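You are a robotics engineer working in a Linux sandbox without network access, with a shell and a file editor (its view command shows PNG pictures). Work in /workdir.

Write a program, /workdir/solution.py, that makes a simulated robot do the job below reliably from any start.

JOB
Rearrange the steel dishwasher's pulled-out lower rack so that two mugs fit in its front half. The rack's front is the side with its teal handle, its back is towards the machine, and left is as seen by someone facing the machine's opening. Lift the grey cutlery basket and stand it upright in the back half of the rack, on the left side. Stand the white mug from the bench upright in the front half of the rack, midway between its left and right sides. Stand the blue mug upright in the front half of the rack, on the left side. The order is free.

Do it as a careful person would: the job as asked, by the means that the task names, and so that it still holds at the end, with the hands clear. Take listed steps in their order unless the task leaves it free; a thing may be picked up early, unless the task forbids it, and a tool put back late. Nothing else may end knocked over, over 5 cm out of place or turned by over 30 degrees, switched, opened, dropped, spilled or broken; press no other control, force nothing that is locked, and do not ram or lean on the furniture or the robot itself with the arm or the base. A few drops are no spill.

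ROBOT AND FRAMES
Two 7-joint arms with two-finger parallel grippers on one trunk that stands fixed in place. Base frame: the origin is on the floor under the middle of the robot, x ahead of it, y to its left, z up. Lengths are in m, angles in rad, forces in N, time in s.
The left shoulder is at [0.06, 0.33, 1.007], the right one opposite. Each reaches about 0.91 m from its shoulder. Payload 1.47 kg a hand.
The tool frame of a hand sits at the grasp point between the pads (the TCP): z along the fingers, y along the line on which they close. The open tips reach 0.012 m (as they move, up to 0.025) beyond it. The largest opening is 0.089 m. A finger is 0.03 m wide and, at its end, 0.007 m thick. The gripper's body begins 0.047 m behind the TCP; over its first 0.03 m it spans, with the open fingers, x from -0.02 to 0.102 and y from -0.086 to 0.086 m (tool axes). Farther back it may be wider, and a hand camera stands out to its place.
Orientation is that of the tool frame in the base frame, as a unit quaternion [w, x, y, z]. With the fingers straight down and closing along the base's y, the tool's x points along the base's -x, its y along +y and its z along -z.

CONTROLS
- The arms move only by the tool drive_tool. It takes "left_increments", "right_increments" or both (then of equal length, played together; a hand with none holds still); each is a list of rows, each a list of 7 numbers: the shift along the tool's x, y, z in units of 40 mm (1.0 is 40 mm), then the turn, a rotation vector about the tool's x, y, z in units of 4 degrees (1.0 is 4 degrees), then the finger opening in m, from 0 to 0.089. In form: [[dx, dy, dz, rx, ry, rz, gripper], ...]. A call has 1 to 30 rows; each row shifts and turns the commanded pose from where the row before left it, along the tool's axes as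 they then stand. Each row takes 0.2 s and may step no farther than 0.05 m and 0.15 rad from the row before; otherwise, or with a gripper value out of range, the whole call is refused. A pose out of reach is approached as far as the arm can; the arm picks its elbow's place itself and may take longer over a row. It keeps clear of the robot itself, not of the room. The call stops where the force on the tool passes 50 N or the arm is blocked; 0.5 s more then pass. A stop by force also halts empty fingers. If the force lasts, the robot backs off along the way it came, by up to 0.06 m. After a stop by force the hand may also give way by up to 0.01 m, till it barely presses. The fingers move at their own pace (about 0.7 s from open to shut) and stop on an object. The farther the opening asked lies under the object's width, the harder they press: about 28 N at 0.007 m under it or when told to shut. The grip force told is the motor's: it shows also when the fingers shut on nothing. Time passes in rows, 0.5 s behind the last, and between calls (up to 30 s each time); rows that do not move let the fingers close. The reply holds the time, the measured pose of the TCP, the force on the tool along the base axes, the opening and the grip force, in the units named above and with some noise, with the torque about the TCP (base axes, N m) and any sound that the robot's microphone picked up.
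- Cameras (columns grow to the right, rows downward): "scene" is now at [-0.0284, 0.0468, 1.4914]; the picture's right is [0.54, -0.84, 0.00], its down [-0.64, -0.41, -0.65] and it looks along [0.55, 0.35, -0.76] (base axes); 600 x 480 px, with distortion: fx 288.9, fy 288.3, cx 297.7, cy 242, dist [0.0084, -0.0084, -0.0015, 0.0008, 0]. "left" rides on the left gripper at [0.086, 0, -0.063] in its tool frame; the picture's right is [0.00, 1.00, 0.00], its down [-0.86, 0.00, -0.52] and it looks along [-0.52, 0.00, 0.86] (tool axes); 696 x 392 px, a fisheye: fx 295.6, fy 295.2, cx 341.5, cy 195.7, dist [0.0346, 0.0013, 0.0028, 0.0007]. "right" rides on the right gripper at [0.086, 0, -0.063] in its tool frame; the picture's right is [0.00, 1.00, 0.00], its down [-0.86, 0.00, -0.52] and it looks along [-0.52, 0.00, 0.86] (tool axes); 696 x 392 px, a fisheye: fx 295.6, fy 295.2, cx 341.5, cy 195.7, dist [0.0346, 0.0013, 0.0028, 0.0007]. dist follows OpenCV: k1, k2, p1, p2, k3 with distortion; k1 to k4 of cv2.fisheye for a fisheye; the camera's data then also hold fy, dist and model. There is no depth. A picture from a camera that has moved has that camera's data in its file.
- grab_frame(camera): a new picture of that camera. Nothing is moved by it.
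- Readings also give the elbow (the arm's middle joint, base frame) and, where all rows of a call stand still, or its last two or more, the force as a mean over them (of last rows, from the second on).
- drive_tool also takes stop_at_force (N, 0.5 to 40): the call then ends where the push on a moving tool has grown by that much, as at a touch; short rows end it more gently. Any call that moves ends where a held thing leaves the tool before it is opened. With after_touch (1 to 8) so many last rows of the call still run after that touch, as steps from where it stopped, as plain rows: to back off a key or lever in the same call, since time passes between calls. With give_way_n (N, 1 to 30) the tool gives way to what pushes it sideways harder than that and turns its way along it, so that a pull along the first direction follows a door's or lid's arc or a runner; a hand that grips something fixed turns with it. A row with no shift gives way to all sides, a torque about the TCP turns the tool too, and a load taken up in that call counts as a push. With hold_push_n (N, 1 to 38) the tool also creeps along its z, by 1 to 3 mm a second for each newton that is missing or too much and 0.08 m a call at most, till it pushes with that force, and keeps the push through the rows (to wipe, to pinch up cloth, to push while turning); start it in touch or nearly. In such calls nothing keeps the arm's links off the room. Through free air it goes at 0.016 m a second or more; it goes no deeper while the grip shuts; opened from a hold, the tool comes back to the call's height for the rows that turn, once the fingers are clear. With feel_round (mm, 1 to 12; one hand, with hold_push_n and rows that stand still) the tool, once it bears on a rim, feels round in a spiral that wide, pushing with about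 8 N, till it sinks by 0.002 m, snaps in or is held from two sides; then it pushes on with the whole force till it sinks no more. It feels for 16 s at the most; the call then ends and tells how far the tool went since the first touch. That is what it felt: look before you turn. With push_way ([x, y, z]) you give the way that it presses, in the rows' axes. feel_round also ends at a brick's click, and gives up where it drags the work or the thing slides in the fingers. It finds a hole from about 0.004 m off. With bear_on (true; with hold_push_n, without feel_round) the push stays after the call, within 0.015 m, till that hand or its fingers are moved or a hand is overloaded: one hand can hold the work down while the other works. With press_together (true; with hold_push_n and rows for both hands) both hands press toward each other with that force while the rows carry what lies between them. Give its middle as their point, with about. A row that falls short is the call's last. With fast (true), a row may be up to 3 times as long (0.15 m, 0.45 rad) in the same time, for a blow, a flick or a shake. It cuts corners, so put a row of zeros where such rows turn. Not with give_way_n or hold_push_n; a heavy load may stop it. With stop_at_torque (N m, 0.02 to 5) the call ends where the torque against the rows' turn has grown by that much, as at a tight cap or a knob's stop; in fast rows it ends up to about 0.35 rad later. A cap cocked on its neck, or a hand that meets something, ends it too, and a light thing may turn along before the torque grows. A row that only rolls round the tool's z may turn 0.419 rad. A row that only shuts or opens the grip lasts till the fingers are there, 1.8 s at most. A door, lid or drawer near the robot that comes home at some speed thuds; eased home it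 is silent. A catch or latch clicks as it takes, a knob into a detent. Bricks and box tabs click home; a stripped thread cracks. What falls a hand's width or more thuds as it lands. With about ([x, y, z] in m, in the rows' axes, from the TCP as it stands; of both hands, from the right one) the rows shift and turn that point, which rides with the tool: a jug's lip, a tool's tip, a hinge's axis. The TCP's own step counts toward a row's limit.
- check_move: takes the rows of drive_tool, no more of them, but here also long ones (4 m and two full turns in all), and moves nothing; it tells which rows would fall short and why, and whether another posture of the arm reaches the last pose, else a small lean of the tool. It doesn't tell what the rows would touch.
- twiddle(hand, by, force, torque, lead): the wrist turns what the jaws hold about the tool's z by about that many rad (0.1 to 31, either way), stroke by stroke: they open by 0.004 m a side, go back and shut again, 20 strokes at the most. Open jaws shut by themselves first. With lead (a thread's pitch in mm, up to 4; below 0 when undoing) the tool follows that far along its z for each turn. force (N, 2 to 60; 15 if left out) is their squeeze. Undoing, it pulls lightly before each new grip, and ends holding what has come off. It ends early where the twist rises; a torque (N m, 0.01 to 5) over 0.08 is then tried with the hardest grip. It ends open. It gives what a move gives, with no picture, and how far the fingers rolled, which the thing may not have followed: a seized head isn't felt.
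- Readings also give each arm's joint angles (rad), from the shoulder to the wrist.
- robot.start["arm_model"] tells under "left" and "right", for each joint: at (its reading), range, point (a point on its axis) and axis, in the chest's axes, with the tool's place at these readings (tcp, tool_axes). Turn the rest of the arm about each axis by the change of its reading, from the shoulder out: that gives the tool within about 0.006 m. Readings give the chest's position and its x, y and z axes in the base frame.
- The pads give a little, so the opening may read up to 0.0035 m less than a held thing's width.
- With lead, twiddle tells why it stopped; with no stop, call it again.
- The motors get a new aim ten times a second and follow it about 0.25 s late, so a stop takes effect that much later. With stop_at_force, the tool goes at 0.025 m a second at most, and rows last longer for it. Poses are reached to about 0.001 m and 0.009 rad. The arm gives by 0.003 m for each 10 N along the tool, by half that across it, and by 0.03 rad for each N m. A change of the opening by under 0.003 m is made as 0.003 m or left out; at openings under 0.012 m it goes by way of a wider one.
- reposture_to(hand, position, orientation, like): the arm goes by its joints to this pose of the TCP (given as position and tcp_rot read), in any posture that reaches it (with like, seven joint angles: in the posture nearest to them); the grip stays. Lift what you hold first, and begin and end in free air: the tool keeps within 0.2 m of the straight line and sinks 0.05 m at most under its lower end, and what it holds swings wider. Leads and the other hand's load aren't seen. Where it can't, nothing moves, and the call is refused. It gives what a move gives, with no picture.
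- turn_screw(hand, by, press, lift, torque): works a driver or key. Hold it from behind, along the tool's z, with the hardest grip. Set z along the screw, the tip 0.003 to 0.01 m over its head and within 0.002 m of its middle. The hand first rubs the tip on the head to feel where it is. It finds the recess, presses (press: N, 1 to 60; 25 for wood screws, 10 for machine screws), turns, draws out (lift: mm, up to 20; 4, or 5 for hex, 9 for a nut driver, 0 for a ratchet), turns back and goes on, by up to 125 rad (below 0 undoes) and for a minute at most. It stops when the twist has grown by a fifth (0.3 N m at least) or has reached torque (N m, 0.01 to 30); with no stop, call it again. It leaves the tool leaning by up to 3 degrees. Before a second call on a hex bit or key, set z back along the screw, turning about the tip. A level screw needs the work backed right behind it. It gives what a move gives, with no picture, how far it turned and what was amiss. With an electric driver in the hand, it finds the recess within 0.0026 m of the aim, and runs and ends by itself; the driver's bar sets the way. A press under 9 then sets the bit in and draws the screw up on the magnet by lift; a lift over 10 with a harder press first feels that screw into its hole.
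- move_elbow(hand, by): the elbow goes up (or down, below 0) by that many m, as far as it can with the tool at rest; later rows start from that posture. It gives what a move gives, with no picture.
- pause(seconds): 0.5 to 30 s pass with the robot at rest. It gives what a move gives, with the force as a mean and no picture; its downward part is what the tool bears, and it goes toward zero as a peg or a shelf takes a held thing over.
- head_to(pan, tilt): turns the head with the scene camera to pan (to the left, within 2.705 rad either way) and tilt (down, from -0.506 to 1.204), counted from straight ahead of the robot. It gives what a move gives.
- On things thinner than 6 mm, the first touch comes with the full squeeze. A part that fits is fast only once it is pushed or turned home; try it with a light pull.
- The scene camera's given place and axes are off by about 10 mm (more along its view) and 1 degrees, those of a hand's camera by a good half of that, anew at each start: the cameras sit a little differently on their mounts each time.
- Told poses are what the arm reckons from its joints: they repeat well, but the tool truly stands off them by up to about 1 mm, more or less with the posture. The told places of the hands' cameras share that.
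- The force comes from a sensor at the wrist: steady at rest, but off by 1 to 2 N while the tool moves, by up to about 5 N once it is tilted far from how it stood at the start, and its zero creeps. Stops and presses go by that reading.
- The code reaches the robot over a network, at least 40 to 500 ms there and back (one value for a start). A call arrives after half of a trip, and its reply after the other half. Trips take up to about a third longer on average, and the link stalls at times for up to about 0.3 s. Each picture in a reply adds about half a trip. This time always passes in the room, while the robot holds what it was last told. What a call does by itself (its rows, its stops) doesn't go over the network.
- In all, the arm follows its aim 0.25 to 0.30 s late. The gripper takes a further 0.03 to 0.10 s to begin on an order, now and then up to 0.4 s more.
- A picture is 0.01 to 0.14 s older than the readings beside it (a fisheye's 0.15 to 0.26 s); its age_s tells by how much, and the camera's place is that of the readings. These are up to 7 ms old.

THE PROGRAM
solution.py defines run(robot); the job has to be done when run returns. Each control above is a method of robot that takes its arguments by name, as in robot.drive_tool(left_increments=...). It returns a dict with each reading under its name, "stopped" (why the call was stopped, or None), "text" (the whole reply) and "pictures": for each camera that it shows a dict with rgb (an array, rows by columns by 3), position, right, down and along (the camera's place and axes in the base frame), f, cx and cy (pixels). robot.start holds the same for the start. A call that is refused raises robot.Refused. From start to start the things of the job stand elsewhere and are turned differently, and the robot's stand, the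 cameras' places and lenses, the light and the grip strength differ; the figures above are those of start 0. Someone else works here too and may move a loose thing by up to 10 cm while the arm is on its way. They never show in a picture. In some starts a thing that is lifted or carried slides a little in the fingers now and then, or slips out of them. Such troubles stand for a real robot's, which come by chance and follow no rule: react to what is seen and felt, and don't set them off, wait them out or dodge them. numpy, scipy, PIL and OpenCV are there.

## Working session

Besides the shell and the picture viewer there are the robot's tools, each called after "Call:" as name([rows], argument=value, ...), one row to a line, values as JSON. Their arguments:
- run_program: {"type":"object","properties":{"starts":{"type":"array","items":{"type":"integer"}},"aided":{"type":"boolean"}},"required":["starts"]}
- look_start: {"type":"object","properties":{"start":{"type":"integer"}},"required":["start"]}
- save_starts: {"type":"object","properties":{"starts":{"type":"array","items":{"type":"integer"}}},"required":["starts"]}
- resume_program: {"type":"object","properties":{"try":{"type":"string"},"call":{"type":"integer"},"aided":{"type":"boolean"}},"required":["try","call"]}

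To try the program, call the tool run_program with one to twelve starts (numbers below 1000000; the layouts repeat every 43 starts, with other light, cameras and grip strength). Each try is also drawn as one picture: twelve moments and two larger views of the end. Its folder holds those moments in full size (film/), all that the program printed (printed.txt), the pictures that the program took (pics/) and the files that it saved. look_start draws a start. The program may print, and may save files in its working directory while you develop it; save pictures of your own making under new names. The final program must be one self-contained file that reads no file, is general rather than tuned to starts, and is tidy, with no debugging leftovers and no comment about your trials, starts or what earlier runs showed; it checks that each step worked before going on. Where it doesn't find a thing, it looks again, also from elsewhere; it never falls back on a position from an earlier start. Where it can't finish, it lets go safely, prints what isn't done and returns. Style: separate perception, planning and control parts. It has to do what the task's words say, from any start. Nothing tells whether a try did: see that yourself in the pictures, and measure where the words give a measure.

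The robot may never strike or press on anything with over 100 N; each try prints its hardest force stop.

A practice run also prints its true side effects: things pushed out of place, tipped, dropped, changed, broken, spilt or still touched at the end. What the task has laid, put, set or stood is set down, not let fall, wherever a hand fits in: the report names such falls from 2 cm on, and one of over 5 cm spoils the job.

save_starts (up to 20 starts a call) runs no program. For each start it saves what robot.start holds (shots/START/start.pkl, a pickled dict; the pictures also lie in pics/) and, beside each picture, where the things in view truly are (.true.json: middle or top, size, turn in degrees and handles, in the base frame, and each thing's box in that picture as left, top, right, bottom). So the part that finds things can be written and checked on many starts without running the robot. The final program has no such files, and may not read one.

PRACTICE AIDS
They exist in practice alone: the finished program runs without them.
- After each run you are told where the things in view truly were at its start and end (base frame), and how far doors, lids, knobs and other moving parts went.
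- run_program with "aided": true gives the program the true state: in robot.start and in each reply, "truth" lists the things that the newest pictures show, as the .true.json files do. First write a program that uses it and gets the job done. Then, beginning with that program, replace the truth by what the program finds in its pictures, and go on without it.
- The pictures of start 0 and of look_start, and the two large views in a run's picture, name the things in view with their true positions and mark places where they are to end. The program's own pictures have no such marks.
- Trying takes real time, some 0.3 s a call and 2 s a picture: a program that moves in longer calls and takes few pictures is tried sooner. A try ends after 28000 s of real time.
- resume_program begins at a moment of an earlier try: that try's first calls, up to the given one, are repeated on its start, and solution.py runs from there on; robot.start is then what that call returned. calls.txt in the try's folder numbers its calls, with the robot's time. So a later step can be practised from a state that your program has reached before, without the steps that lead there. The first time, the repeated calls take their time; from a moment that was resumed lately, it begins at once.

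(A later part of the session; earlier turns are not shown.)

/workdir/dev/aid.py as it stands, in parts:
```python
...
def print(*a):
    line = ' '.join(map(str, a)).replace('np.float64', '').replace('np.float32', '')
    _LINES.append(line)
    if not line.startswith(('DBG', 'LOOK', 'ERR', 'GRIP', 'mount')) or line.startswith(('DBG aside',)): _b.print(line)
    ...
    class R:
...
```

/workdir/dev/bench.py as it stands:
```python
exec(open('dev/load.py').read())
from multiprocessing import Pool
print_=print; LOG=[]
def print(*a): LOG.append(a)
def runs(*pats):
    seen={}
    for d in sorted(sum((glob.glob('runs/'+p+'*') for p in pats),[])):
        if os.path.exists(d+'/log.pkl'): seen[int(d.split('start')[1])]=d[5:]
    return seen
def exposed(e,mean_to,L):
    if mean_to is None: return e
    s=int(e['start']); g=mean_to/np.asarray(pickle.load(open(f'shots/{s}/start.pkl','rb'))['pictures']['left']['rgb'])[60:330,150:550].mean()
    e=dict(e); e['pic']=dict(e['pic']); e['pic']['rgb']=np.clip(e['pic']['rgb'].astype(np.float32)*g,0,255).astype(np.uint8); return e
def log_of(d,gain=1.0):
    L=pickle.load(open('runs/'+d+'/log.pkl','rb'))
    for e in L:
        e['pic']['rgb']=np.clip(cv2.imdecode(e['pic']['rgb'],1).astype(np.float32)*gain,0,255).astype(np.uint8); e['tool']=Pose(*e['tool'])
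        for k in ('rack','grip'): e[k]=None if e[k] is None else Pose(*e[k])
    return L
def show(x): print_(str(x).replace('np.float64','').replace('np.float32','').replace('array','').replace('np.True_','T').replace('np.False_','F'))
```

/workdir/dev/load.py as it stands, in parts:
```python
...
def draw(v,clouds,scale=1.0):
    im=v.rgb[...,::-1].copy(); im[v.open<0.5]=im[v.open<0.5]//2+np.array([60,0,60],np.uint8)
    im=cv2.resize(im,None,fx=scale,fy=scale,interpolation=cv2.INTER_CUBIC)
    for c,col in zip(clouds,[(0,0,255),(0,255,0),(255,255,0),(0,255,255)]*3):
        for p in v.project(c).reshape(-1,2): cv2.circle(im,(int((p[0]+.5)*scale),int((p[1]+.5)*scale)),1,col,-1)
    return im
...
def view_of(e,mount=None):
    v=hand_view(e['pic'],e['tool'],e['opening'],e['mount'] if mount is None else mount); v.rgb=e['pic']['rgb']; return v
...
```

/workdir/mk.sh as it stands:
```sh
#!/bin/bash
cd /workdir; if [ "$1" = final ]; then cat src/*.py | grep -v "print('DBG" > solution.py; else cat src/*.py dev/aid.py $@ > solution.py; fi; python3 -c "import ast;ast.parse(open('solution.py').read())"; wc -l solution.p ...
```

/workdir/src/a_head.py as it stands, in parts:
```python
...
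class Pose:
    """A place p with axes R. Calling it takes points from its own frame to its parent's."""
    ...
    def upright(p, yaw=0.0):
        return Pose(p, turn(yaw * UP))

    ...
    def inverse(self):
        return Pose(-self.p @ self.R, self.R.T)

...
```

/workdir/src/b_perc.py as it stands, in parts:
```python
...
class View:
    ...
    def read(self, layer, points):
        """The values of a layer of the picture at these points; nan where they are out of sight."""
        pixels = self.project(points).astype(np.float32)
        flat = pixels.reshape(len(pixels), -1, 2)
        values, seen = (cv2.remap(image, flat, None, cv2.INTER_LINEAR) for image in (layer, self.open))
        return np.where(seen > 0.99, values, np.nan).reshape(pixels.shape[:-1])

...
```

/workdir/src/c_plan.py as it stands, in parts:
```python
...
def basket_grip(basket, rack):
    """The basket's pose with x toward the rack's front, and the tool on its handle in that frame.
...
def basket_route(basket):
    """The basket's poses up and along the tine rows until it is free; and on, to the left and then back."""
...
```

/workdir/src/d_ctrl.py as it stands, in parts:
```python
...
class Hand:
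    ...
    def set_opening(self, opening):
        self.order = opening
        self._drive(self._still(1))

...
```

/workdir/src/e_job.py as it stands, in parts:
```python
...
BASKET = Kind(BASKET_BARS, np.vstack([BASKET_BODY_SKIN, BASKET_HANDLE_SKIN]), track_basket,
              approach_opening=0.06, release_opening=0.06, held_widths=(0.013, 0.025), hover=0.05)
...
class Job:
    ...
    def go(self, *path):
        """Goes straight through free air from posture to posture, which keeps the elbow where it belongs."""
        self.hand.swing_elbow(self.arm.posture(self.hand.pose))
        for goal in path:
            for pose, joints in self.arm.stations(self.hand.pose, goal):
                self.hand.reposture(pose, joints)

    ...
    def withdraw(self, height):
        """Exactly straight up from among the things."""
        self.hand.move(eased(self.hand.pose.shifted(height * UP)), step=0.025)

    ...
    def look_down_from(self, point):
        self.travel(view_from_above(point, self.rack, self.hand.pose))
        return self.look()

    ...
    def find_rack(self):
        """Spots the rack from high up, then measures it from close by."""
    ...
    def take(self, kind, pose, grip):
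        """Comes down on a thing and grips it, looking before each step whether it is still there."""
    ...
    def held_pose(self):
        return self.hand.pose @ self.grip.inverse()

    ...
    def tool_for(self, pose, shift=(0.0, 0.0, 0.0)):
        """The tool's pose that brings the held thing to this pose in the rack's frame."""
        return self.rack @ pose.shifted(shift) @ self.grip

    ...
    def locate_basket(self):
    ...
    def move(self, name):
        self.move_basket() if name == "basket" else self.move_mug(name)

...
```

```bash
cd /workdir && cat > dev/t35.py <<'E'
exec(open('dev/bench.py').read())
ims=[]
for s in (55,56,57,58,59,60):
    d=f'030_start{s}'; L=log_of(d); last=None; r0=[e for e in L if e['tag'].startswith('locate_basket')][0]['rack']
    print_(d)
    for i,e in enumerate(L):
        t=[t for t in e['truth'] or [] if t['name']=='cutlery basket']
        if t and i>7:
            t=t[0]; c=r0.inverse()(np.array(t['centre'] if len(t['centre'])==3 else [*t['centre'],0]))
            key=(tuple(c.round(3)),t.get('tilt'),t['yaw'],tuple(t['foot_top_z']), round(float((r0.inverse()@e['rack']).p[0]),3))
            if key!=last: show((i,e['tag'][:28],key))
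            last=key
    es=[e for e in L[8:] if e['tag'].startswith('locate_basket')]
    if es: ims.append(draw(view_of(es[0]),[],0.9))
ims+= [ims[0]*0]*(6-len(ims))
cv2.imwrite('v/a.png',np.vstack([np.hstack(ims[i:i+2]) for i in (0,2,4)]))
E
python3 dev/t35.py | cut -c1-170 | head -90
```

```text
030_start55
(8, 'review_hold<g<carry', (((0.099), (-0.062), (0.201)), 0, 75.0, (0.928, 1.147), 0.0))
(9, 'review_hold<g<carry', (((0.068), (-0.136), (0.207)), 0, 75.0, (0.934, 1.153), 0.0))
(10, 'review_hold<g<lower', (((0.049), (-0.143), (0.142)), 24, 75.0, (0.833, 1.124), 0.0))
(13, 'review_hold<g<lower', (((0.049), (-0.143), (0.142)), 24, 75.0, (0.833, 1.124), 0.001))
(14, 'review_hold<g<lower', (((0.049), (-0.143), (0.142)), 24, 75.0, (0.833, 1.124), 0.0))
(15, 'review_hold<g<lower', (((0.049), (-0.143), (0.142)), 24, 75.0, (0.833, 1.124), -0.003))
(16, 'check_basket<check<attempt', (((0.049), (-0.143), (0.142)), 24, 75.0, (0.833, 1.124), -0.0))
030_start56
(8, 'review_hold<g<carry', (((0.099), (-0.059), (0.2)), 0, 75.0, (0.927, 1.147), 0.0))
(9, 'review_hold<g<carry', (((0.067), (-0.136), (0.206)), 1, 75.0, (0.932, 1.153), 0.0))
(10, 'review_hold<g<lower', (((-0.009), (-0.147), (0.17)), 38, 73.0, (0.849, 1.166), 0.0))
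(12, 'review_hold<g<lower', (((-0.009), (-0.147), (0.17)), 38, 73.0, (0.849, 1.166), 0.001))
(14, 'review_hold<g<lower', (((-0.009), (-0.147), (0.17)), 38, 73.0, (0.849, 1.166), 0.002))
030_start57
(8, 'review_hold<g<carry', (((0.099), (-0.06), (0.2)), 0, 75.0, (0.927, 1.147), 0.0))
(9, 'review_hold<g<carry', (((0.068), (-0.136), (0.207)), 0, 75.0, (0.934, 1.154), 0.0))
(10, 'review_hold<g<lower', (((0.047), (-0.095), (0.177)), 0, 100.0, (0.905, 1.124), 0.0))
(11, 'review_hold<g<lower', (((0.038), (-0.048), (0.182)), 14, 105.0, (0.886, 1.151), 0.0))
(12, 'review_hold<g<lower', (((0.071), (-0.015), (0.184)), 11, 106.0, (0.887, 1.155), 0.0))
(13, 'review_hold<g<lower', (((0.067), (-0.017), (0.183)), 12, 104.0, (0.885, 1.156), 0.0))
(14, 'review_hold<g<lower', (((0.075), (-0.004), (0.2)), 18, 101.0, (0.893, 1.181), 0.0))
(15, 'review_hold<g<lower', (((0.094), (-0.005), (0.18)), 9, 96.0, (0.89, 1.145), 0.0))
(16, 'check_basket<check<attempt', (((0.002), (-0.139), (0.184)), 6, 98.0, (0.903, 1.139), 0.0))
(17, 'locate_basket<g<move_basket', (((0.0), (-0.127), (0.177)), 0, 94.0, (0.905, 1.124), 0.0))
(21, 'check_basket<check<attempt', (((-0.001), (-0.156), (0.174)), 11, 86.0, (0.883, 1.138), 0.0))
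(22, 'locate_basket<g<move_basket', (((0.015), (-0.143), (0.109)), 0, 78.0, (0.837, 1.056), 0.0))
(25, 'review_hold<g<carry', (((0.027), (-0.157), (0.187)), 8, 78.0, (0.9, 1.148), 0.0))
(26, 'review_hold<g<carry', (((-0.013), (-0.136), (0.199)), 5, 75.0, (0.918, 1.154), 0.0))
(27, 'review_hold<g<lower', (((-0.183), (-0.151), (0.188)), 5, 75.0, (0.906, 1.144), 0.0))
(28, 'review_hold<g<lower', (((-0.252), (-0.151), (0.167)), 16, 75.0, (0.868, 1.14), -0.087))
(29, 'review_hold<g<lower', (((-0.252), (-0.152), (0.169)), 15, 75.0, (0.87, 1.142), -0.087))
(30, 'review_hold<g<lower', (((-0.282), (-0.151), (0.17)), 16, 75.0, (0.871, 1.144), -0.13))
(31, 'review_hold<g<lower', (((-0.283), (-0.152), (0.171)), 16, 75.0, (0.871, 1.144), -0.13))
(32, 'review_hold<g<lower', (((-0.274), (-0.151), (0.119)), 6, 75.0, (0.835, 1.077), -0.13))
(33, 'review_hold<g<lower', (((0.01), (-0.15), (0.19)), 4, 77.0, (0.909, 1.144), -0.16))
(34, 'review_hold<g<lower', (((0.015), (-0.148), (0.18)), 9, 79.0, (0.89, 1.144), -0.16))
(35, 'review_hold<g<lower', (((0.016), (-0.148), (0.204)), 8, 79.0, (0.914, 1.167), -0.16))
(36, 'review_hold<g<lower', (((0.019), (-0.143), (0.177)), 3, 78.0, (0.898, 1.131), -0.16))
(37, 'review_hold<g<lower', (((0.02), (-0.143), (0.197)), 3, 78.0, (0.919, 1.15), -0.16))
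(38, 'review_hold<g<lower', (((0.025), (-0.143), (0.178)), 5, 78.0, (0.896, 1.133), -0.16))
(39, 'check_basket<check<attempt', (((0.016), (-0.144), (0.177)), 0, 78.0, (0.905, 1.124), -0.16))
(44, 'review_hold<g<carry', (((0.016), (-0.151), (0.197)), 0, 78.0, (0.924, 1.144), -0.16))
(45, 'review_hold<g<carry', (((-0.091), (-0.137), (0.207)), 0, 75.0, (0.934, 1.154), -0.16))
(46, 'review_hold<g<lower', (((0.027), (-0.149), (0.189)), 7, 79.0, (0.903, 1.149), -0.16))
(47, 'review_hold<g<lower', (((0.036), (-0.145), (0.21)), 8, 78.0, (0.922, 1.172), -0.157))
(48, 'review_hold<g<lower', (((0.035), (-0.144), (0.259)), 8, 78.0, (0.971, 1.221), -0.157))
(49, 'review_hold<g<lower', (((0.041), (-0.143), (0.244)), 3, 78.0, (0.965, 1.198), -0.157))
(50, 'review_hold<g<lower', (((0.041), (-0.143), (0.262)), 3, 78.0, (0.983, 1.215), -0.157))
(51, 'review_hold<g<lower', (((0.045), (-0.14), (0.203)), 5, 78.0, (0.92, 1.16), -0.157))
(52, 'check_basket<check<attempt', (((0.03), (-0.135), (0.177)), 0, 74.0, (0.905, 1.124), -0.157))
(57, 'review_hold<g<carry', (((0.03), (-0.149), (0.198)), 0, 75.0, (0.925, 1.144), -0.157))
(58, 'review_hold<g<carry', (((-0.088), (-0.136), (0.207)), 1, 75.0, (0.933, 1.154), -0.157))
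(59, 'review_hold<g<lower', (((0.04), (-0.147), (0.193)), 4, 75.0, (0.911, 1.148), -0.157))
(60, 'review_hold<g<lower', (((0.043), (-0.138), (0.197)), 2, 74.0, (0.921, 1.148), -0.157))
(61, 'review_hold<g<lower', (((0.044), (-0.137), (0.264)), 2, 74.0, (0.988, 1.215), -0.098))
(62, 'review_hold<g<lower', (((0.075), (-0.134), (0.221)), 14, 75.0, (0.924, 1.192), -0.098))
(63, 'review_hold<g<lower', (((0.077), (-0.135), (0.258)), 14, 74.0, (0.961, 1.228), -0.098))
(64, 'review_hold<g<lower', (((0.082), (-0.135), (0.207)), 7, 75.0, (0.922, 1.166), -0.098))
(65, 'check_basket<check<attempt', (((0.07), (-0.13), (0.177)), 0, 73.0, (0.905, 1.124), -0.098))
(69, 'review_hold<g<carry', (((0.07), (-0.15), (0.199)), 0, 73.0, (0.926, 1.146), -0.098))
(70, 'review_hold<g<carry', (((-0.03), (-0.136), (0.207)), 0, 75.0, (0.934, 1.153), -0.098))
(71, 'review_hold<g<lower', (((-0.171), (-0.149), (0.186)), 2, 73.0, (0.909, 1.137), -0.098))
(72, 'review_hold<g<lower', (((-0.17), (-0.149), (0.186)), 2, 73.0, (0.91, 1.136), -0.098))
(73, 'review_hold<g<lower', (((-0.169), (-0.149), (0.19)), 1, 73.0, (0.914, 1.139), -0.098))
(74, 'review_hold<g<lower', (((-0.152), (-0.151), (0.11)), 0, 75.0, (0.837, 1.056), -0.058))
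(75, 'check_basket<check<attempt', (((-0.152), (-0.151), (0.109)), 0, 75.0, (0.837, 1.056), -0.058))
030_start58
(8, 'review_hold<g<carry', (((0.099), (-0.06), (0.195)), 1, 75.0, (0.921, 1.142), 0.0))
(9, 'review_hold<g<carry', (((0.066), (-0.136), (0.202)), 0, 75.0, (0.929, 1.15), 0.0))
(10, 'review_hold<g<lower', (((0.071), (-0.1), (0.184)), 9, 86.0, (0.898, 1.145), 0.0))
(11, 'review_hold<g<lower', (((0.066), (-0.056), (0.191)), 31, 94.0, (0.892, 1.164), 0.0))
(12, 'review_hold<g<lower', (((0.072), (-0.002), (0.21)), 17, 118.0, (0.906, 1.188), 0.0))
(13, 'review_hold<g<lower', (((0.093), (0.012), (0.177)), 0, 106.0, (0.905, 1.124), 0.0))
(14, 'review_hold<g<lower', (((0.082), (-0.009), (0.215)), 14, 105.0, (0.912, 1.192), 0.0))
(15, 'review_hold<g<lower', (((0.091), (0.01), (0.177)), 0, 93.0, (0.905, 1.124), 0.0))
(16, 'check_basket<check<attempt', (((0.099), (0.003), (0.109)), 0, 78.0, (0.837, 1.056), 0.0))
(20, 'review_hold<g<carry', (((0.098), (-0.087), (0.2)), 0, 77.0, (0.927, 1.147), 0.0))
(21, 'review_hold<g<carry', (((0.067), (-0.136), (0.207)), 1, 75.0, (0.933, 1.155), 0.0))
(22, 'review_hold<g<lower', (((-0.104), (-0.151), (0.197)), 1, 75.0, (0.923, 1.145), 0.0))
(23, 'review_hold<g<lower', (((-0.105), (-0.151), (0.11)), 0, 75.0, (0.837, 1.056), 0.0))
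(24, 'check_basket<check<attempt', (((-0.105), (-0.151), (0.109)), 0, 75.0, (0.837, 1.056), 0.0))
030_start59
(8, 'review_hold<g<carry', (((0.099), (-0.061), (0.196)), 0, 75.0, (0.923, 1.142), 0.0))
(9, 'review_hold<g<carry', (((0.068), (-0.135), (0.208)), 0, 75.0, (0.934, 1.155), 0.0))
(10, 'review_hold<g<lower', (((0.032), (-0.109), (0.178)), 25, 89.0, (0.86, 1.17), 0.0))
(11, 'review_hold<g<lower', (((0.035), (-0.052), (0.178)), 21, 109.0, (0.862, 1.167), 0.0))
(13, 'review_hold<g<lower', (((0.035), (-0.051), (0.177)), 21, 109.0, (0.862, 1.167), 0.0))
(14, 'review_hold<g<lower', (((0.034), (-0.051), (0.177)), 21, 109.0, (0.862, 1.167), 0.0))
(15, 'review_hold<g<lower', (((0.035), (-0.051), (0.177)), 21, 109.0, (0.862, 1.167), 0.0))
```

View /workdir/v/a.png

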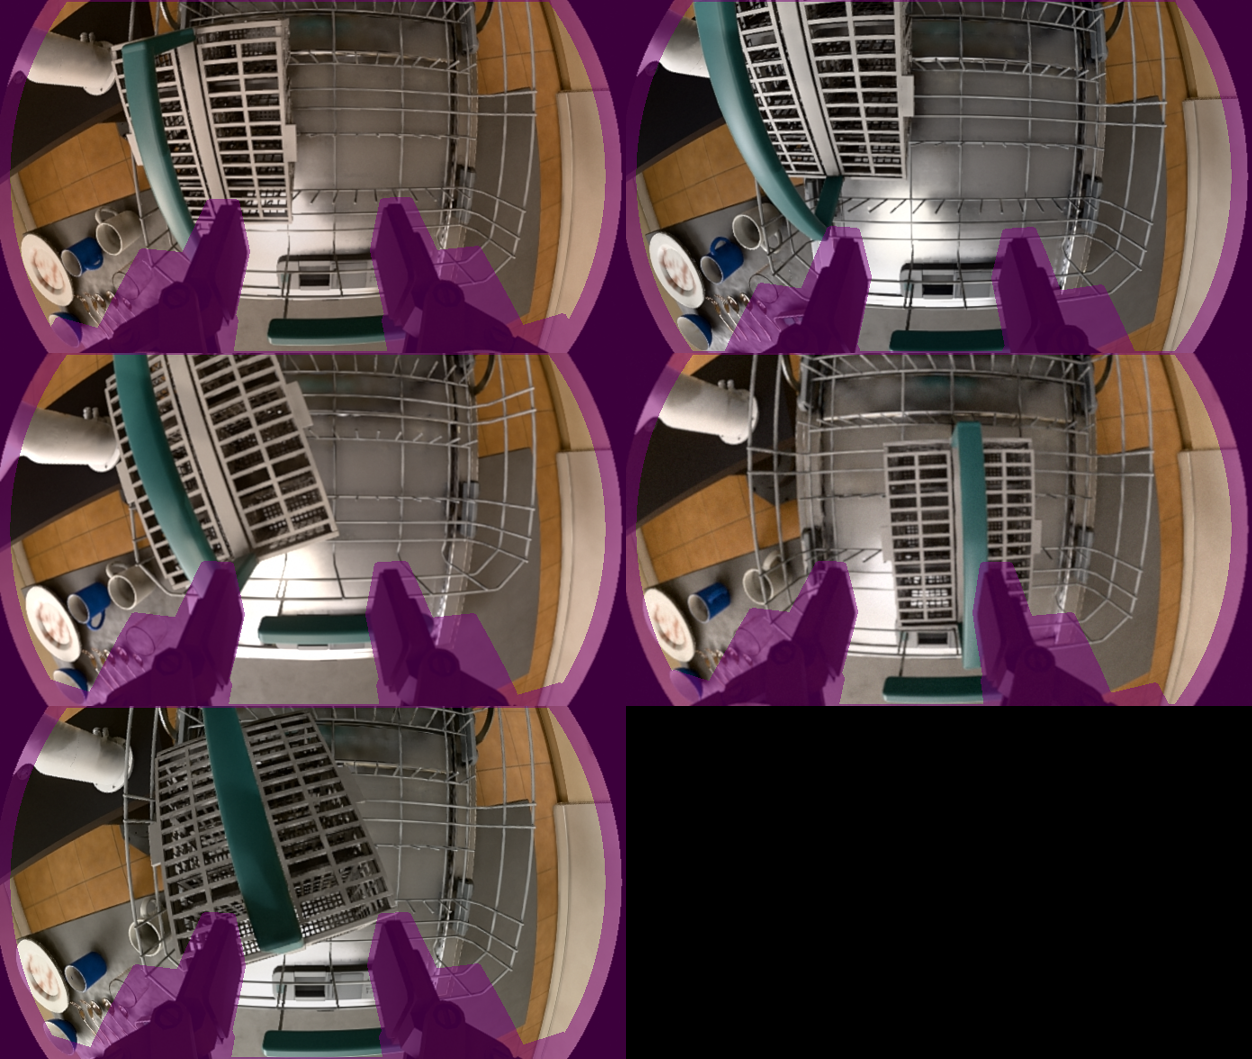

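```bash
cd /workdir && cat > dev/e22.py <<'E'
def _views(job):
    for x, y in ((0.12, -0.13), (0.05, 0.02), (0.05, -0.08), (0.05, -0.18), (0.0, -0.13)):
        job.look_down_from(job.rack([x, y, 0.46]))
def before(job): _views(job)
def after(job): _views(job)
def _run(robot):
    rng = np.random.default_rng(int(np.asarray(robot.start['pictures']['left']['rgb']).sum()))
    job = Job(robot)
    job.find_rack()
    before(job)
    job.take(BASKET, *basket_grip(job.locate_basket(), job.rack))
    lift, carry = basket_route(job.rack.inverse() @ job.held_pose())
    job.hand.move(*map(job.tool_for, lift), step=0.02)
    drop = Pose.upright([rng.uniform(-0.085, 0.085), rng.uniform(-0.15, -0.1), 0.093], rng.normal(0, 0.05))
    print('drop at', drop.p, round(drop.yaw, 2))
    job.go(job.tool_for(drop))
    job.held = None
    job.hand.set_opening(0.06)
    job.withdraw(0.07)
    after(job)
E
./mk.sh dev/e22.py; grep -n "STOP" runs/027_start66/all.txt | cut -c1-200
```

```text
1373 solution.py
23:STOP 79.0 stopped (left hand): the held thing left the tool; the commanded pose is now the measured one [ 0.0974 -0.0688  0.2916] [-0.229, 0.049, -0.501, 1.518, -0.119, 1.66, 2.143]
```

Call:
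run_program(starts=[61,62,63,65,68,69,70,71], aided=true)

```text
start 61: the program ran to its end; ended at 127 s after 103 calls; force stops 0; side effects: none; picture: runs/031_start61/film.png
truly, at the start (base frame, m): cutlery basket middle [0.414, 0.754, 0.946], turned 75.0 degrees; lower rack back left spot top [0.173, 0.628, 0.837], turned 75.0 degrees; mug middle [0.422, 0.345, 0.757], turned -45.0 degrees; mug middle [0.421, 0.151, 0.757], turned -171.0 degrees; lower rack front left spot top [0.367, 0.577, 0.837], turned 75.0 degrees; left basket lid middle [0.401, 0.707, 0.965], turned to -0.0 degrees (shut 0.0, open 86.0); right basket lid middle [0.426, 0.801, 0.965], turned to -0.0 degrees (shut 0.0, open 86.0); steel dishwasher lower rack middle [0.357, 0.74, 0.88], slid to 0.525 (shut 0.0, open 0.525); steel dishwasher upper rack middle [-0.155, 0.826, 1.185], slid to 0.0 (shut 0.0, open 0.44); front cup shelf middle [-0.026, 1.011, 1.246], turned to -0.0 degrees (shut 0.0, open 95.0); used tumbler middle [0.565, 0.182, 0.756], turned 90.0 degrees
truly, at the end (base frame, m): cutlery basket middle [0.231, 0.648, 0.979], turned 75.0 degrees; mug middle [0.422, 0.345, 0.757], turned -45.0 degrees; lower rack front middle spot top [0.406, 0.727, 0.837], turned 75.0 degrees; mug middle [0.421, 0.151, 0.757], turned -171.0 degrees; lower rack front left spot top [0.367, 0.577, 0.837], turned 75.0 degrees; left basket lid middle [0.211, 0.603, 0.995], turned to -0.0 degrees (shut 0.0, open 86.0); right basket lid middle [0.236, 0.697, 0.995], turned to -0.0 degrees (shut 0.0, open 86.0); steel dishwasher lower rack middle [0.357, 0.74, 0.88], slid to 0.525 (shut 0.0, open 0.525)
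truly, parts that move: left basket lid turns from 0 (shut) to 86 (open) degrees: -0 at the start, -0 to -0 on the way, -0 at the end; right basket lid turns from 0 (shut) to 86 (open) degrees: -0 at the start, -0 to -0 on the way, -0 at the end; steel dishwasher lower rack slides from 0 (shut) to 525 (open) mm: 525 at the start, 525 to 525 on the way, 525 at the end; steel dishwasher upper rack slides from 0 (shut) to 440 (open) mm: 0 at the start, 0 to 0 on the way, 0 at the end; front cup shelf turns from 0 (shut) to 95 (open) degrees: -0 at the start, -0 to -0 on the way, -0 at the end; steel dishwasher cover release key slides from 0 (shut) to 2 (open) mm: -0 at the start, -0 to -0 on the way, -0 at the end; steel dishwasher tablet cover slides from 0 (shut) to 66 (open) mm: 66 at the start, 66 to 66 on the way, 66 at the end; steel dishwasher door turns from 0 (shut) to 90 (open) degrees: 90 at the start, 90 to 90 on the way, 90 at the end
drop at [-0.0156 -0.1091  0.093 ] -0.12

start 62: the program ran to its end; ended at 142 s after 101 calls; force stops 0; side effects: none; picture: runs/031_start62/film.png
truly, at the start (base frame, m): cutlery basket middle [0.264, 0.804, 0.946], turned 75.0 degrees; lower rack back left spot top [0.023, 0.678, 0.837], turned 75.0 degrees; mug middle [0.283, 0.375, 0.757], turned -142.0 degrees; mug middle [0.331, 0.102, 0.757], turned -178.0 degrees; lower rack front left spot top [0.217, 0.627, 0.837], turned 75.0 degrees; left basket lid middle [0.251, 0.757, 0.965], turned to -0.0 degrees (shut 0.0, open 86.0); right basket lid middle [0.276, 0.851, 0.965], turned to -0.0 degrees (shut 0.0, open 86.0); steel dishwasher lower rack middle [0.207, 0.79, 0.88], slid to 0.525 (shut 0.0, open 0.525); fork middle [0.557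, 0.001, 0.721], turned 178.0 degrees; spoon middle [0.563, 0.056, 0.719], turned -178.0 degrees; fork middle [0.563, -0.049, 0.721], turned -177.0 degrees; spoon middle [0.557, 0.116, 0.719], turned 177.0 degrees; dinner plate middle [0.362, -0.142, 0.735], turned 130.0 degrees; steel dishwasher door middle [0.234, 0.783, 0.764], turned to 90.0 degrees (shut 0.0, open 90.0); steel dishwasher upper rack middle [-0.305, 0.876, 1.185], slid to 0.0 (shut 0.0, open 0.44); dinner plate middle [0.361, -0.143, 0.729], turned 110.0 degrees
truly, at the end (base frame, m): cutlery basket middle [0.171, 0.654, 1.014], turned 79.0 degrees; lower rack back left spot top [0.023, 0.678, 0.837], turned 75.0 degrees; mug middle [0.283, 0.375, 0.757], turned -142.0 degrees; mug middle [0.331, 0.102, 0.757], turned -178.0 degrees; right basket lid middle [0.18, 0.702, 1.032], turned to -0.0 degrees (shut 0.0, open 86.0); left basket lid middle [0.161, 0.607, 1.032], turned to -0.0 degrees (shut 0.0, open 86.0); steel dishwasher lower rack middle [0.207, 0.79, 0.88], slid to 0.5248 (shut 0.0, open 0.525)
truly, parts that move: left basket lid turns from 0 (shut) to 86 (open) degrees: -0 at the start, -0 to -0 on the way, -0 at the end; right basket lid turns from 0 (shut) to 86 (open) degrees: -0 at the start, -0 to -0 on the way, -0 at the end; steel dishwasher lower rack slides from 0 (shut) to 525 (open) mm: 525 at the start, 524.8 to 525 on the way, 524.8 at the end; steel dishwasher door turns from 0 (shut) to 90 (open) degrees: 90 at the start, 90 to 90 on the way, 90 at the end; steel dishwasher upper rack slides from 0 (shut) to 440 (open) mm: 0 at the start, 0 to 0 on the way, 0 at the end; front cup shelf turns from 0 (shut) to 95 (open) degrees: -0 at the start, -0 to -0 on the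 way, -0 at the end; steel dishwasher cover release key slides from 0 (shut) to 2 (open) mm: -0 at the start, -0 to -0 on the way, -0 at the end; steel dishwasher tablet cover slides from 0 (shut) to 66 (open) mm: 66 at the start, 66 to 66 on the way, 66 at the end
drop at [ 0.0564 -0.1428  0.093 ] 0.06

start 63: the program ran to its end; ended at 138 s after 93 calls; force stops 0; side effects: cutlery basket was let fall 3 cm into its place; picture: runs/031_start63/film.png
truly, at the start (base frame, m): cutlery basket middle [0.414, 0.754, 0.946], turned 75.0 degrees; lower rack back left spot top [0.174, 0.628, 0.837], turned 75.0 degrees; mug middle [0.416, 0.242, 0.757], turned 110.0 degrees; lower rack front middle spot top [0.407, 0.727, 0.837], turned 75.0 degrees; mug middle [0.486, 0.083, 0.757], turned -18.0 degrees; lower rack front left spot top [0.367, 0.577, 0.837], turned 75.0 degrees; left basket lid middle [0.401, 0.707, 0.965], turned to -0.0 degrees (shut 0.0, open 86.0); steel dishwasher lower rack middle [0.358, 0.74, 0.88], slid to 0.525 (shut 0.0, open 0.525); right basket lid middle [0.426, 0.801, 0.965], turned to -0.0 degrees (shut 0.0, open 86.0); steel dishwasher upper rack middle [-0.155, 0.826, 1.185], slid to 0.0 (shut 0.0, open 0.44); steel dishwasher door middle [0.384, 0.733, 0.764], turned to 90.0 degrees (shut 0.0, open 90.0); steel dishwasher salt cap middle [-0.067, 0.677, 0.778], turned 90.0 degrees; dinner plate middle [0.512, -0.178, 0.735], turned 130.0 degrees
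truly, at the end (base frame, m): cutlery basket middle [0.355, 0.624, 1.014], turned 73.0 degrees; lower rack back left spot top [0.174, 0.628, 0.837], turned 75.0 degrees; mug middle [0.416, 0.242, 0.757], turned 110.0 degrees; mug middle [0.486, 0.083, 0.757], turned -18.0 degrees; lower rack front left spot top [0.367, 0.577, 0.837], turned 75.0 degrees; left basket lid middle [0.341, 0.578, 1.032], turned to -0.0 degrees (shut 0.0, open 86.0); right basket lid middle [0.369, 0.671, 1.032], turned to -0.0 degrees (shut 0.0, open 86.0); steel dishwasher lower rack middle [0.358, 0.74, 0.88], slid to 0.525 (shut 0.0, open 0.525)
truly, parts that move: left basket lid turns from 0 (shut) to 86 (open) degrees: -0 at the start, -0 to -0 on the way, -0 at the end; steel dishwasher lower rack slides from 0 (shut) to 525 (open) mm: 525 at the start, 525 to 525 on the way, 525 at the end; right basket lid turns from 0 (shut) to 86 (open) degrees: -0 at the start, -0 to -0 on the way, -0 at the end; steel dishwasher upper rack slides from 0 (shut) to 440 (open) mm: 0 at the start, 0 to 0 on the way, 0 at the end; steel dishwasher door turns from 0 (shut) to 90 (open) degrees: 90 at the start, 90 to 90 on the way, 90 at the end; steel dishwasher cover release key slides from 0 (shut) to 2 (open) mm: -0 at the start, -0 to -0 on the way, -0 at the end; steel dishwasher tablet cover slides from 0 (shut) to 66 (open) mm: 66 at the start, 66 to 66 on the way, 66 at the end
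drop at [ 0.0782 -0.1102  0.093 ] -0.03

start 65: the program ran to its end; ended at 115 s after 83 calls; force stops 0; side effects: cutlery basket was let fall 3 cm into its place; picture: runs/031_start65/film.png
truly, at the start (base frame, m): cutlery basket middle [0.464, 0.804, 0.946], turned 75.0 degrees; lower rack back left spot top [0.224, 0.678, 0.837], turned 75.0 degrees; mug middle [0.466, 0.328, 0.757], turned 94.0 degrees; lower rack front middle spot top [0.457, 0.777, 0.837], turned 75.0 degrees; mug middle [0.541, 0.187, 0.757], turned -79.0 degrees; lower rack front left spot top [0.417, 0.627, 0.837], turned 75.0 degrees; left basket lid middle [0.451, 0.757, 0.965], turned to -0.0 degrees (shut 0.0, open 86.0); right basket lid middle [0.476, 0.851, 0.965], turned to -0.0 degrees (shut 0.0, open 86.0); steel dishwasher lower rack middle [0.408, 0.79, 0.88], slid to 0.525 (shut 0.0, open 0.525); steel dishwasher upper rack middle [-0.105, 0.876, 1.185], slid to 0.0 (shut 0.0, open 0.44); steel dishwasher door middle [0.434, 0.783, 0.764], turned to 90.0 degrees (shut 0.0, open 90.0); steel dishwasher salt cap middle [-0.017, 0.727, 0.778], turned 90.0 degrees
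truly, at the end (base frame, m): cutlery basket middle [0.346, 0.661, 1.014], turned 75.0 degrees; mug middle [0.466, 0.328, 0.757], turned 94.0 degrees; lower rack front middle spot top [0.457, 0.777, 0.837], turned 75.0 degrees; mug middle [0.541, 0.187, 0.757], turned -79.0 degrees; lower rack front left spot top [0.417, 0.627, 0.837], turned 75.0 degrees; left basket lid middle [0.334, 0.614, 1.032], turned to -0.0 degrees (shut 0.0, open 86.0); right basket lid middle [0.358, 0.708, 1.032], turned to -0.0 degrees (shut 0.0, open 86.0); steel dishwasher lower rack middle [0.408, 0.79, 0.88], slid to 0.525 (shut 0.0, open 0.525)
truly, parts that move: left basket lid turns from 0 (shut) to 86 (open) degrees: -0 at the start, -0 to -0 on the way, -0 at the end; right basket lid turns from 0 (shut) to 86 (open) degrees: -0 at the start, -0 to -0 on the way, -0 at the end; steel dishwasher lower rack slides from 0 (shut) to 525 (open) mm: 525 at the start, 525 to 525 on the way, 525 at the end; steel dishwasher upper rack slides from 0 (shut) to 440 (open) mm: 0 at the start, 0 to 0 on the way, 0 at the end; steel dishwasher door turns from 0 (shut) to 90 (open) degrees: 90 at the start, 90 to 90 on the way, 90 at the end; steel dishwasher cover release key slides from 0 (shut) to 2 (open) mm: -0 at the start, -0 to -0 on the way, -0 at the end; steel dishwasher tablet cover slides from 0 (shut) to 66 (open) mm: 66 at the start, 66 to 66 on the way, 66 at the end
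drop at [ 0.0271 -0.1372  0.093 ] 0.05

start 68: the program ran to its end; ended at 128 s after 104 calls; force stops 0; side effects: cutlery basket was let fall 3 cm into its place; picture: runs/031_start68/film.png
truly, at the start (base frame, m): cutlery basket middle [0.414, 0.754, 0.946], turned 75.0 degrees; lower rack back left spot top [0.173, 0.628, 0.837], turned 75.0 degrees; mug middle [0.43, 0.244, 0.757], turned -136.0 degrees; mug middle [0.509, 0.079, 0.757], turned 0.0 degrees; lower rack front left spot top [0.367, 0.577, 0.837], turned 75.0 degrees; left basket lid middle [0.401, 0.707, 0.965], turned to -0.0 degrees (shut 0.0, open 86.0); right basket lid middle [0.426, 0.801, 0.965], turned to -0.0 degrees (shut 0.0, open 86.0); steel dishwasher lower rack middle [0.357, 0.74, 0.88], slid to 0.525 (shut 0.0, open 0.525); steel dishwasher upper rack middle [-0.155, 0.826, 1.185], slid to 0.0 (shut 0.0, open 0.44); front cup shelf middle [-0.026, 1.011, 1.246], turned to -0.0 degrees (shut 0.0, open 95.0); dinner plate middle [0.512, -0.169, 0.735], turned 130.0 degrees; dinner plate middle [0.511, -0.17, 0.729], turned 110.0 degrees; dinner plate middle [0.51, -0.171, 0.722], turned 90.0 degrees; spoon middle [0.713, 0.029, 0.719], turned -178.0 degrees; fork middle [0.707, -0.026, 0.721], turned 178.0 degrees; spoon middle [0.707, 0.089, 0.719], turned 177.0 degrees
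truly, at the end (base frame, m): cutlery basket middle [0.231, 0.632, 1.014], turned 76.0 degrees; mug middle [0.43, 0.244, 0.757], turned -136.0 degrees; mug middle [0.509, 0.079, 0.757], turned 0.0 degrees; lower rack front left spot top [0.367, 0.577, 0.837], turned 75.0 degrees; right basket lid middle [0.243, 0.679, 1.032], turned to -0.0 degrees (shut 0.0, open 86.0); left basket lid middle [0.22, 0.585, 1.032], turned to -0.0 degrees (shut 0.0, open 86.0); steel dishwasher lower rack middle [0.357, 0.74, 0.88], slid to 0.525 (shut 0.0, open 0.525)
truly, parts that move: left basket lid turns from 0 (shut) to 86 (open) degrees: -0 at the start, -0 to -0 on the way, -0 at the end; right basket lid turns from 0 (shut) to 86 (open) degrees: -0 at the start, -0 to -0 on the way, -0 at the end; steel dishwasher lower rack slides from 0 (shut) to 525 (open) mm: 525 at the start, 525 to 525 on the way, 525 at the end; steel dishwasher upper rack slides from 0 (shut) to 440 (open) mm: 0 at the start, 0 to 0 on the way, 0 at the end; front cup shelf turns from 0 (shut) to 95 (open) degrees: -0 at the start, -0 to -0 on the way, -0 at the end; steel dishwasher cover release key slides from 0 (shut) to 2 (open) mm: -0 at the start, -0 to -0 on the way, -0 at the end; steel dishwasher tablet cover slides from 0 (shut) to 66 (open) mm: 66 at the start, 66 to 66 on the way, 66 at the end; steel dishwasher door turns from 0 (shut) to 90 (open) degrees: 90 at the start, 90 to 90 on the way, 90 at the end
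drop at [-0.0423 -0.1359  0.093 ] 0.01

start 69: the program ran to its end; ended at 145 s after 98 calls; force stops 0; side effects: cutlery basket was let fall 2 cm into its place; picture: runs/031_start69/film.png
truly, at the start (base frame, m): cutlery basket middle [0.414, 0.754, 0.946], turned 75.0 degrees; lower rack back left spot top [0.173, 0.628, 0.837], turned 75.0 degrees; mug middle [0.413, 0.315, 0.757], turned 97.0 degrees; lower rack front middle spot top [0.406, 0.727, 0.837], turned 75.0 degrees; mug middle [0.453, 0.096, 0.757], turned -114.0 degrees; lower rack front left spot top [0.367, 0.577, 0.837], turned 75.0 degrees; left basket lid middle [0.401, 0.707, 0.965], turned to -0.0 degrees (shut 0.0, open 86.0); right basket lid middle [0.426, 0.801, 0.965], turned to -0.0 degrees (shut 0.0, open 86.0); steel dishwasher lower rack middle [0.357, 0.74, 0.88], slid to 0.525 (shut 0.0, open 0.525); steel dishwasher upper rack middle [-0.155, 0.826, 1.185], slid to 0.0 (shut 0.0, open 0.44); used tumbler middle [0.565, 0.182, 0.756], turned 90.0 degrees
truly, at the end (base frame, m): cutlery basket middle [0.309, 0.632, 1.014], turned 75.0 degrees; mug middle [0.413, 0.315, 0.757], turned 97.0 degrees; mug middle [0.453, 0.096, 0.757], turned -114.0 degrees; lower rack front left spot top [0.367, 0.577, 0.837], turned 75.0 degrees; left basket lid middle [0.296, 0.585, 1.032], turned to -0.0 degrees (shut 0.0, open 86.0); right basket lid middle [0.321, 0.679, 1.032], turned to -0.0 degrees (shut 0.0, open 86.0); steel dishwasher lower rack middle [0.357, 0.74, 0.88], slid to 0.5248 (shut 0.0, open 0.525)
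truly, parts that move: left basket lid turns from 0 (shut) to 86 (open) degrees: -0 at the start, -0 to -0 on the way, -0 at the end; right basket lid turns from 0 (shut) to 86 (open) degrees: -0 at the start, -0 to -0 on the way, -0 at the end; steel dishwasher lower rack slides from 0 (shut) to 525 (open) mm: 525 at the start, 524.8 to 525 on the way, 524.8 at the end; steel dishwasher upper rack slides from 0 (shut) to 440 (open) mm: 0 at the start, 0 to 0 on the way, 0 at the end; steel dishwasher cover release key slides from 0 (shut) to 2 (open) mm: -0 at the start, -0 to -0 on the way, -0 at the end; steel dishwasher tablet cover slides from 0 (shut) to 66 (open) mm: 66 at the start, 66 to 66 on the way, 66 at the end; steel dishwasher door turns from 0 (shut) to 90 (open) degrees: 90 at the start, 90 to 90 on the way, 90 at the end
drop at [ 0.0357 -0.118   0.093 ] 0.0

start 70: the program ran to its end; ended at 148 s after 103 calls; force stops 0; side effects: cutlery basket was let fall 3 cm into its place; picture: runs/031_start70/film.png
truly, at the start (base frame, m): cutlery basket middle [0.414, 0.754, 0.946], turned 75.0 degrees; lower rack back left spot top [0.174, 0.628, 0.837], turned 75.0 degrees; mug middle [0.43, 0.218, 0.757], turned 167.0 degrees; lower rack front middle spot top [0.407, 0.727, 0.837], turned 75.0 degrees; mug middle [0.485, 0.072, 0.757], turned 157.0 degrees; lower rack front left spot top [0.367, 0.577, 0.837], turned 75.0 degrees; left basket lid middle [0.401, 0.707, 0.965], turned to -0.0 degrees (shut 0.0, open 86.0); right basket lid middle [0.426, 0.801, 0.965], turned to -0.0 degrees (shut 0.0, open 86.0); steel dishwasher lower rack middle [0.358, 0.74, 0.88], slid to 0.525 (shut 0.0, open 0.525); steel dishwasher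 upper rack middle [-0.155, 0.826, 1.185], slid to 0.0 (shut 0.0, open 0.44); steel dishwasher door middle [0.384, 0.733, 0.764], turned to 90.0 degrees (shut 0.0, open 90.0); steel dishwasher salt cap middle [-0.067, 0.677, 0.778], turned 90.0 degrees; dinner plate middle [0.512, -0.192, 0.735], turned 130.0 degrees
truly, at the end (base frame, m): cutlery basket middle [0.32, 0.636, 1.014], turned 72.0 degrees; mug middle [0.43, 0.218, 0.757], turned 167.0 degrees; mug middle [0.485, 0.072, 0.757], turned 157.0 degrees; lower rack front left spot top [0.367, 0.577, 0.837], turned 75.0 degrees; left basket lid middle [0.305, 0.59, 1.032], turned to -0.0 degrees (shut 0.0, open 86.0); right basket lid middle [0.336, 0.682, 1.032], turned to -0.0 degrees (shut 0.0, open 86.0); steel dishwasher lower rack middle [0.358, 0.74, 0.88], slid to 0.5248 (shut 0.0, open 0.525)
truly, parts that move: left basket lid turns from 0 (shut) to 86 (open) degrees: -0 at the start, -0 to -0 on the way, -0 at the end; right basket lid turns from 0 (shut) to 86 (open) degrees: -0 at the start, -0 to -0 on the way, -0 at the end; steel dishwasher lower rack slides from 0 (shut) to 525 (open) mm: 525 at the start, 524.8 to 525 on the way, 524.8 at the end; steel dishwasher upper rack slides from 0 (shut) to 440 (open) mm: 0 at the start, 0 to 0 on the way, 0 at the end; steel dishwasher door turns from 0 (shut) to 90 (open) degrees: 90 at the start, 90 to 90 on the way, 90 at the end; steel dishwasher cover release key slides from 0 (shut) to 2 (open) mm: -0 at the start, -0 to -0 on the way, -0 at the end; steel dishwasher tablet cover slides from 0 (shut) to 66 (open) mm: 66 at the start, 66 to 66 on the way, 66 at the end
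drop at [ 0.044  -0.1087  0.093 ] -0.04

start 71: the program ran to its end; ended at 118 s after 94 calls; force stops 0; side effects: none; picture: runs/031_start71/film.png
truly, at the start (base frame, m): cutlery basket middle [0.414, 0.754, 0.946], turned 75.0 degrees; lower rack back left spot top [0.174, 0.628, 0.837], turned 75.0 degrees; mug middle [0.437, 0.217, 0.757], turned -74.0 degrees; lower rack front middle spot top [0.407, 0.727, 0.837], turned 75.0 degrees; mug middle [0.48, 0.034, 0.757], turned 90.0 degrees; lower rack front left spot top [0.367, 0.577, 0.837], turned 75.0 degrees; left basket lid middle [0.401, 0.707, 0.965], turned to -0.0 degrees (shut 0.0, open 86.0); steel dishwasher lower rack middle [0.358, 0.74, 0.88], slid to 0.525 (shut 0.0, open 0.525); right basket lid middle [0.426, 0.801, 0.965], turned to -0.0 degrees (shut 0.0, open 86.0); steel dishwasher upper rack middle [-0.155, 0.826, 1.185], slid to 0.0 (shut 0.0, open 0.44); steel dishwasher door middle [0.384, 0.733, 0.764], turned to 90.0 degrees (shut 0.0, open 90.0); steel dishwasher salt cap middle [-0.067, 0.677, 0.778], turned 90.0 degrees
truly, at the end (base frame, m): cutlery basket middle [0.299, 0.61, 1.014], turned 77.0 degrees; mug middle [0.437, 0.217, 0.757], turned -74.0 degrees; lower rack front middle spot top [0.407, 0.727, 0.837], turned 75.0 degrees; mug middle [0.48, 0.034, 0.757], turned 90.0 degrees; lower rack front left spot top [0.367, 0.577, 0.837], turned 75.0 degrees; right basket lid middle [0.31, 0.658, 1.032], turned to -0.0 degrees (shut 0.0, open 86.0); left basket lid middle [0.287, 0.563, 1.032], turned to -0.0 degrees (shut 0.0, open 86.0); steel dishwasher lower rack middle [0.358, 0.74, 0.88], slid to 0.525 (shut 0.0, open 0.525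)
truly, parts that move: left basket lid turns from 0 (shut) to 86 (open) degrees: -0 at the start, -0 to -0 on the way, -0 at the end; steel dishwasher lower rack slides from 0 (shut) to 525 (open) mm: 525 at the start, 525 to 525 on the way, 525 at the end; right basket lid turns from 0 (shut) to 86 (open) degrees: -0 at the start, -0 to -0 on the way, -0 at the end; steel dishwasher upper rack slides from 0 (shut) to 440 (open) mm: 0 at the start, 0 to 0 on the way, 0 at the end; steel dishwasher door turns from 0 (shut) to 90 (open) degrees: 90 at the start, 90 to 90 on the way, 90 at the end; steel dishwasher cover release key slides from 0 (shut) to 2 (open) mm: -0 at the start, -0 to -0 on the way, -0 at the end; steel dishwasher tablet cover slides from 0 (shut) to 66 (open) mm: 66 at the start, 66 to 66 on the way, 66 at the end
drop at [ 0.0321 -0.1385  0.093 ] 0.03
```

```bash
cd /workdir && cat > dev/t36.py <<'E'
exec(open('dev/bench.py').read())
rows=[]
for s,tag in ((65,'before'),(61,'after'),(68,'after'),(62,'after')):
    L=log_of(f'031_start{s}'); es=[e for e in L if e['tag'].startswith(tag)]
    for e in es:
        t=e['rack'].inverse()@e['tool']; show((s,t.p.round(3),round(np.degrees(t.yaw)),t.R[:,2].round(2)))
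    rows.append(np.hstack([draw(view_of(e),[],0.55) for e in es[:4]]))
cv2.imwrite('v/a.png',np.vstack(rows))
E
python3 dev/t36.py
```

```text
(65, ([ 0.152, -0.175,  0.368]), 125, ([-0.22,  0.32, -0.92]))
(65, ([ 0.063, -0.032,  0.368]), 105, ([-0.1 ,  0.37, -0.92]))
(65, ([ 0.073, -0.13 ,  0.368]), 115, ([-0.16,  0.36, -0.92]))
(65, ([ 0.095, -0.211,  0.368]), 145, ([-0.32,  0.22, -0.92]))
(65, ([ 0.049, -0.153,  0.368]), 155, ([-0.35,  0.16, -0.92]))
(61, ([ 0.165, -0.161,  0.368]), 144, ([-0.32,  0.23, -0.92]))
(61, ([ 0.082, -0.026,  0.369]), 125, ([-0.22,  0.32, -0.92]))
(61, ([ 0.095, -0.112,  0.368]), 145, ([-0.32,  0.23, -0.92]))
(61, ([ 0.104, -0.185,  0.369]), 175, ([-0.39,  0.04, -0.92]))
(61, ([ 0.055, -0.136,  0.368]), 175, ([-0.39,  0.03, -0.92]))
(68, ([ 0.165, -0.161,  0.369]), 145, ([-0.32,  0.23, -0.92]))
(68, ([ 0.082, -0.025,  0.368]), 124, ([-0.22,  0.32, -0.92]))
(68, ([ 0.095, -0.112,  0.368]), 145, ([-0.32,  0.23, -0.92]))
(68, ([ 0.105, -0.185,  0.368]), 174, ([-0.39,  0.04, -0.92]))
(68, ([ 0.056, -0.135,  0.369]), 175, ([-0.39,  0.04, -0.92]))
(62, ([ 0.175, -0.135,  0.368]), 175, ([-0.39,  0.04, -0.92]))
(62, ([ 0.1  , -0.002,  0.368]), 155, ([-0.35,  0.16, -0.92]))
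(62, ([ 0.105, -0.085,  0.369]), 175, ([-0.39,  0.03, -0.92]))
(62, ([ 0.094, -0.149,  0.369]), -145, ([-0.32, -0.22, -0.92]))
(62, ([ 0.049, -0.106,  0.368]), -155, ([-0.35, -0.17, -0.92]))
```

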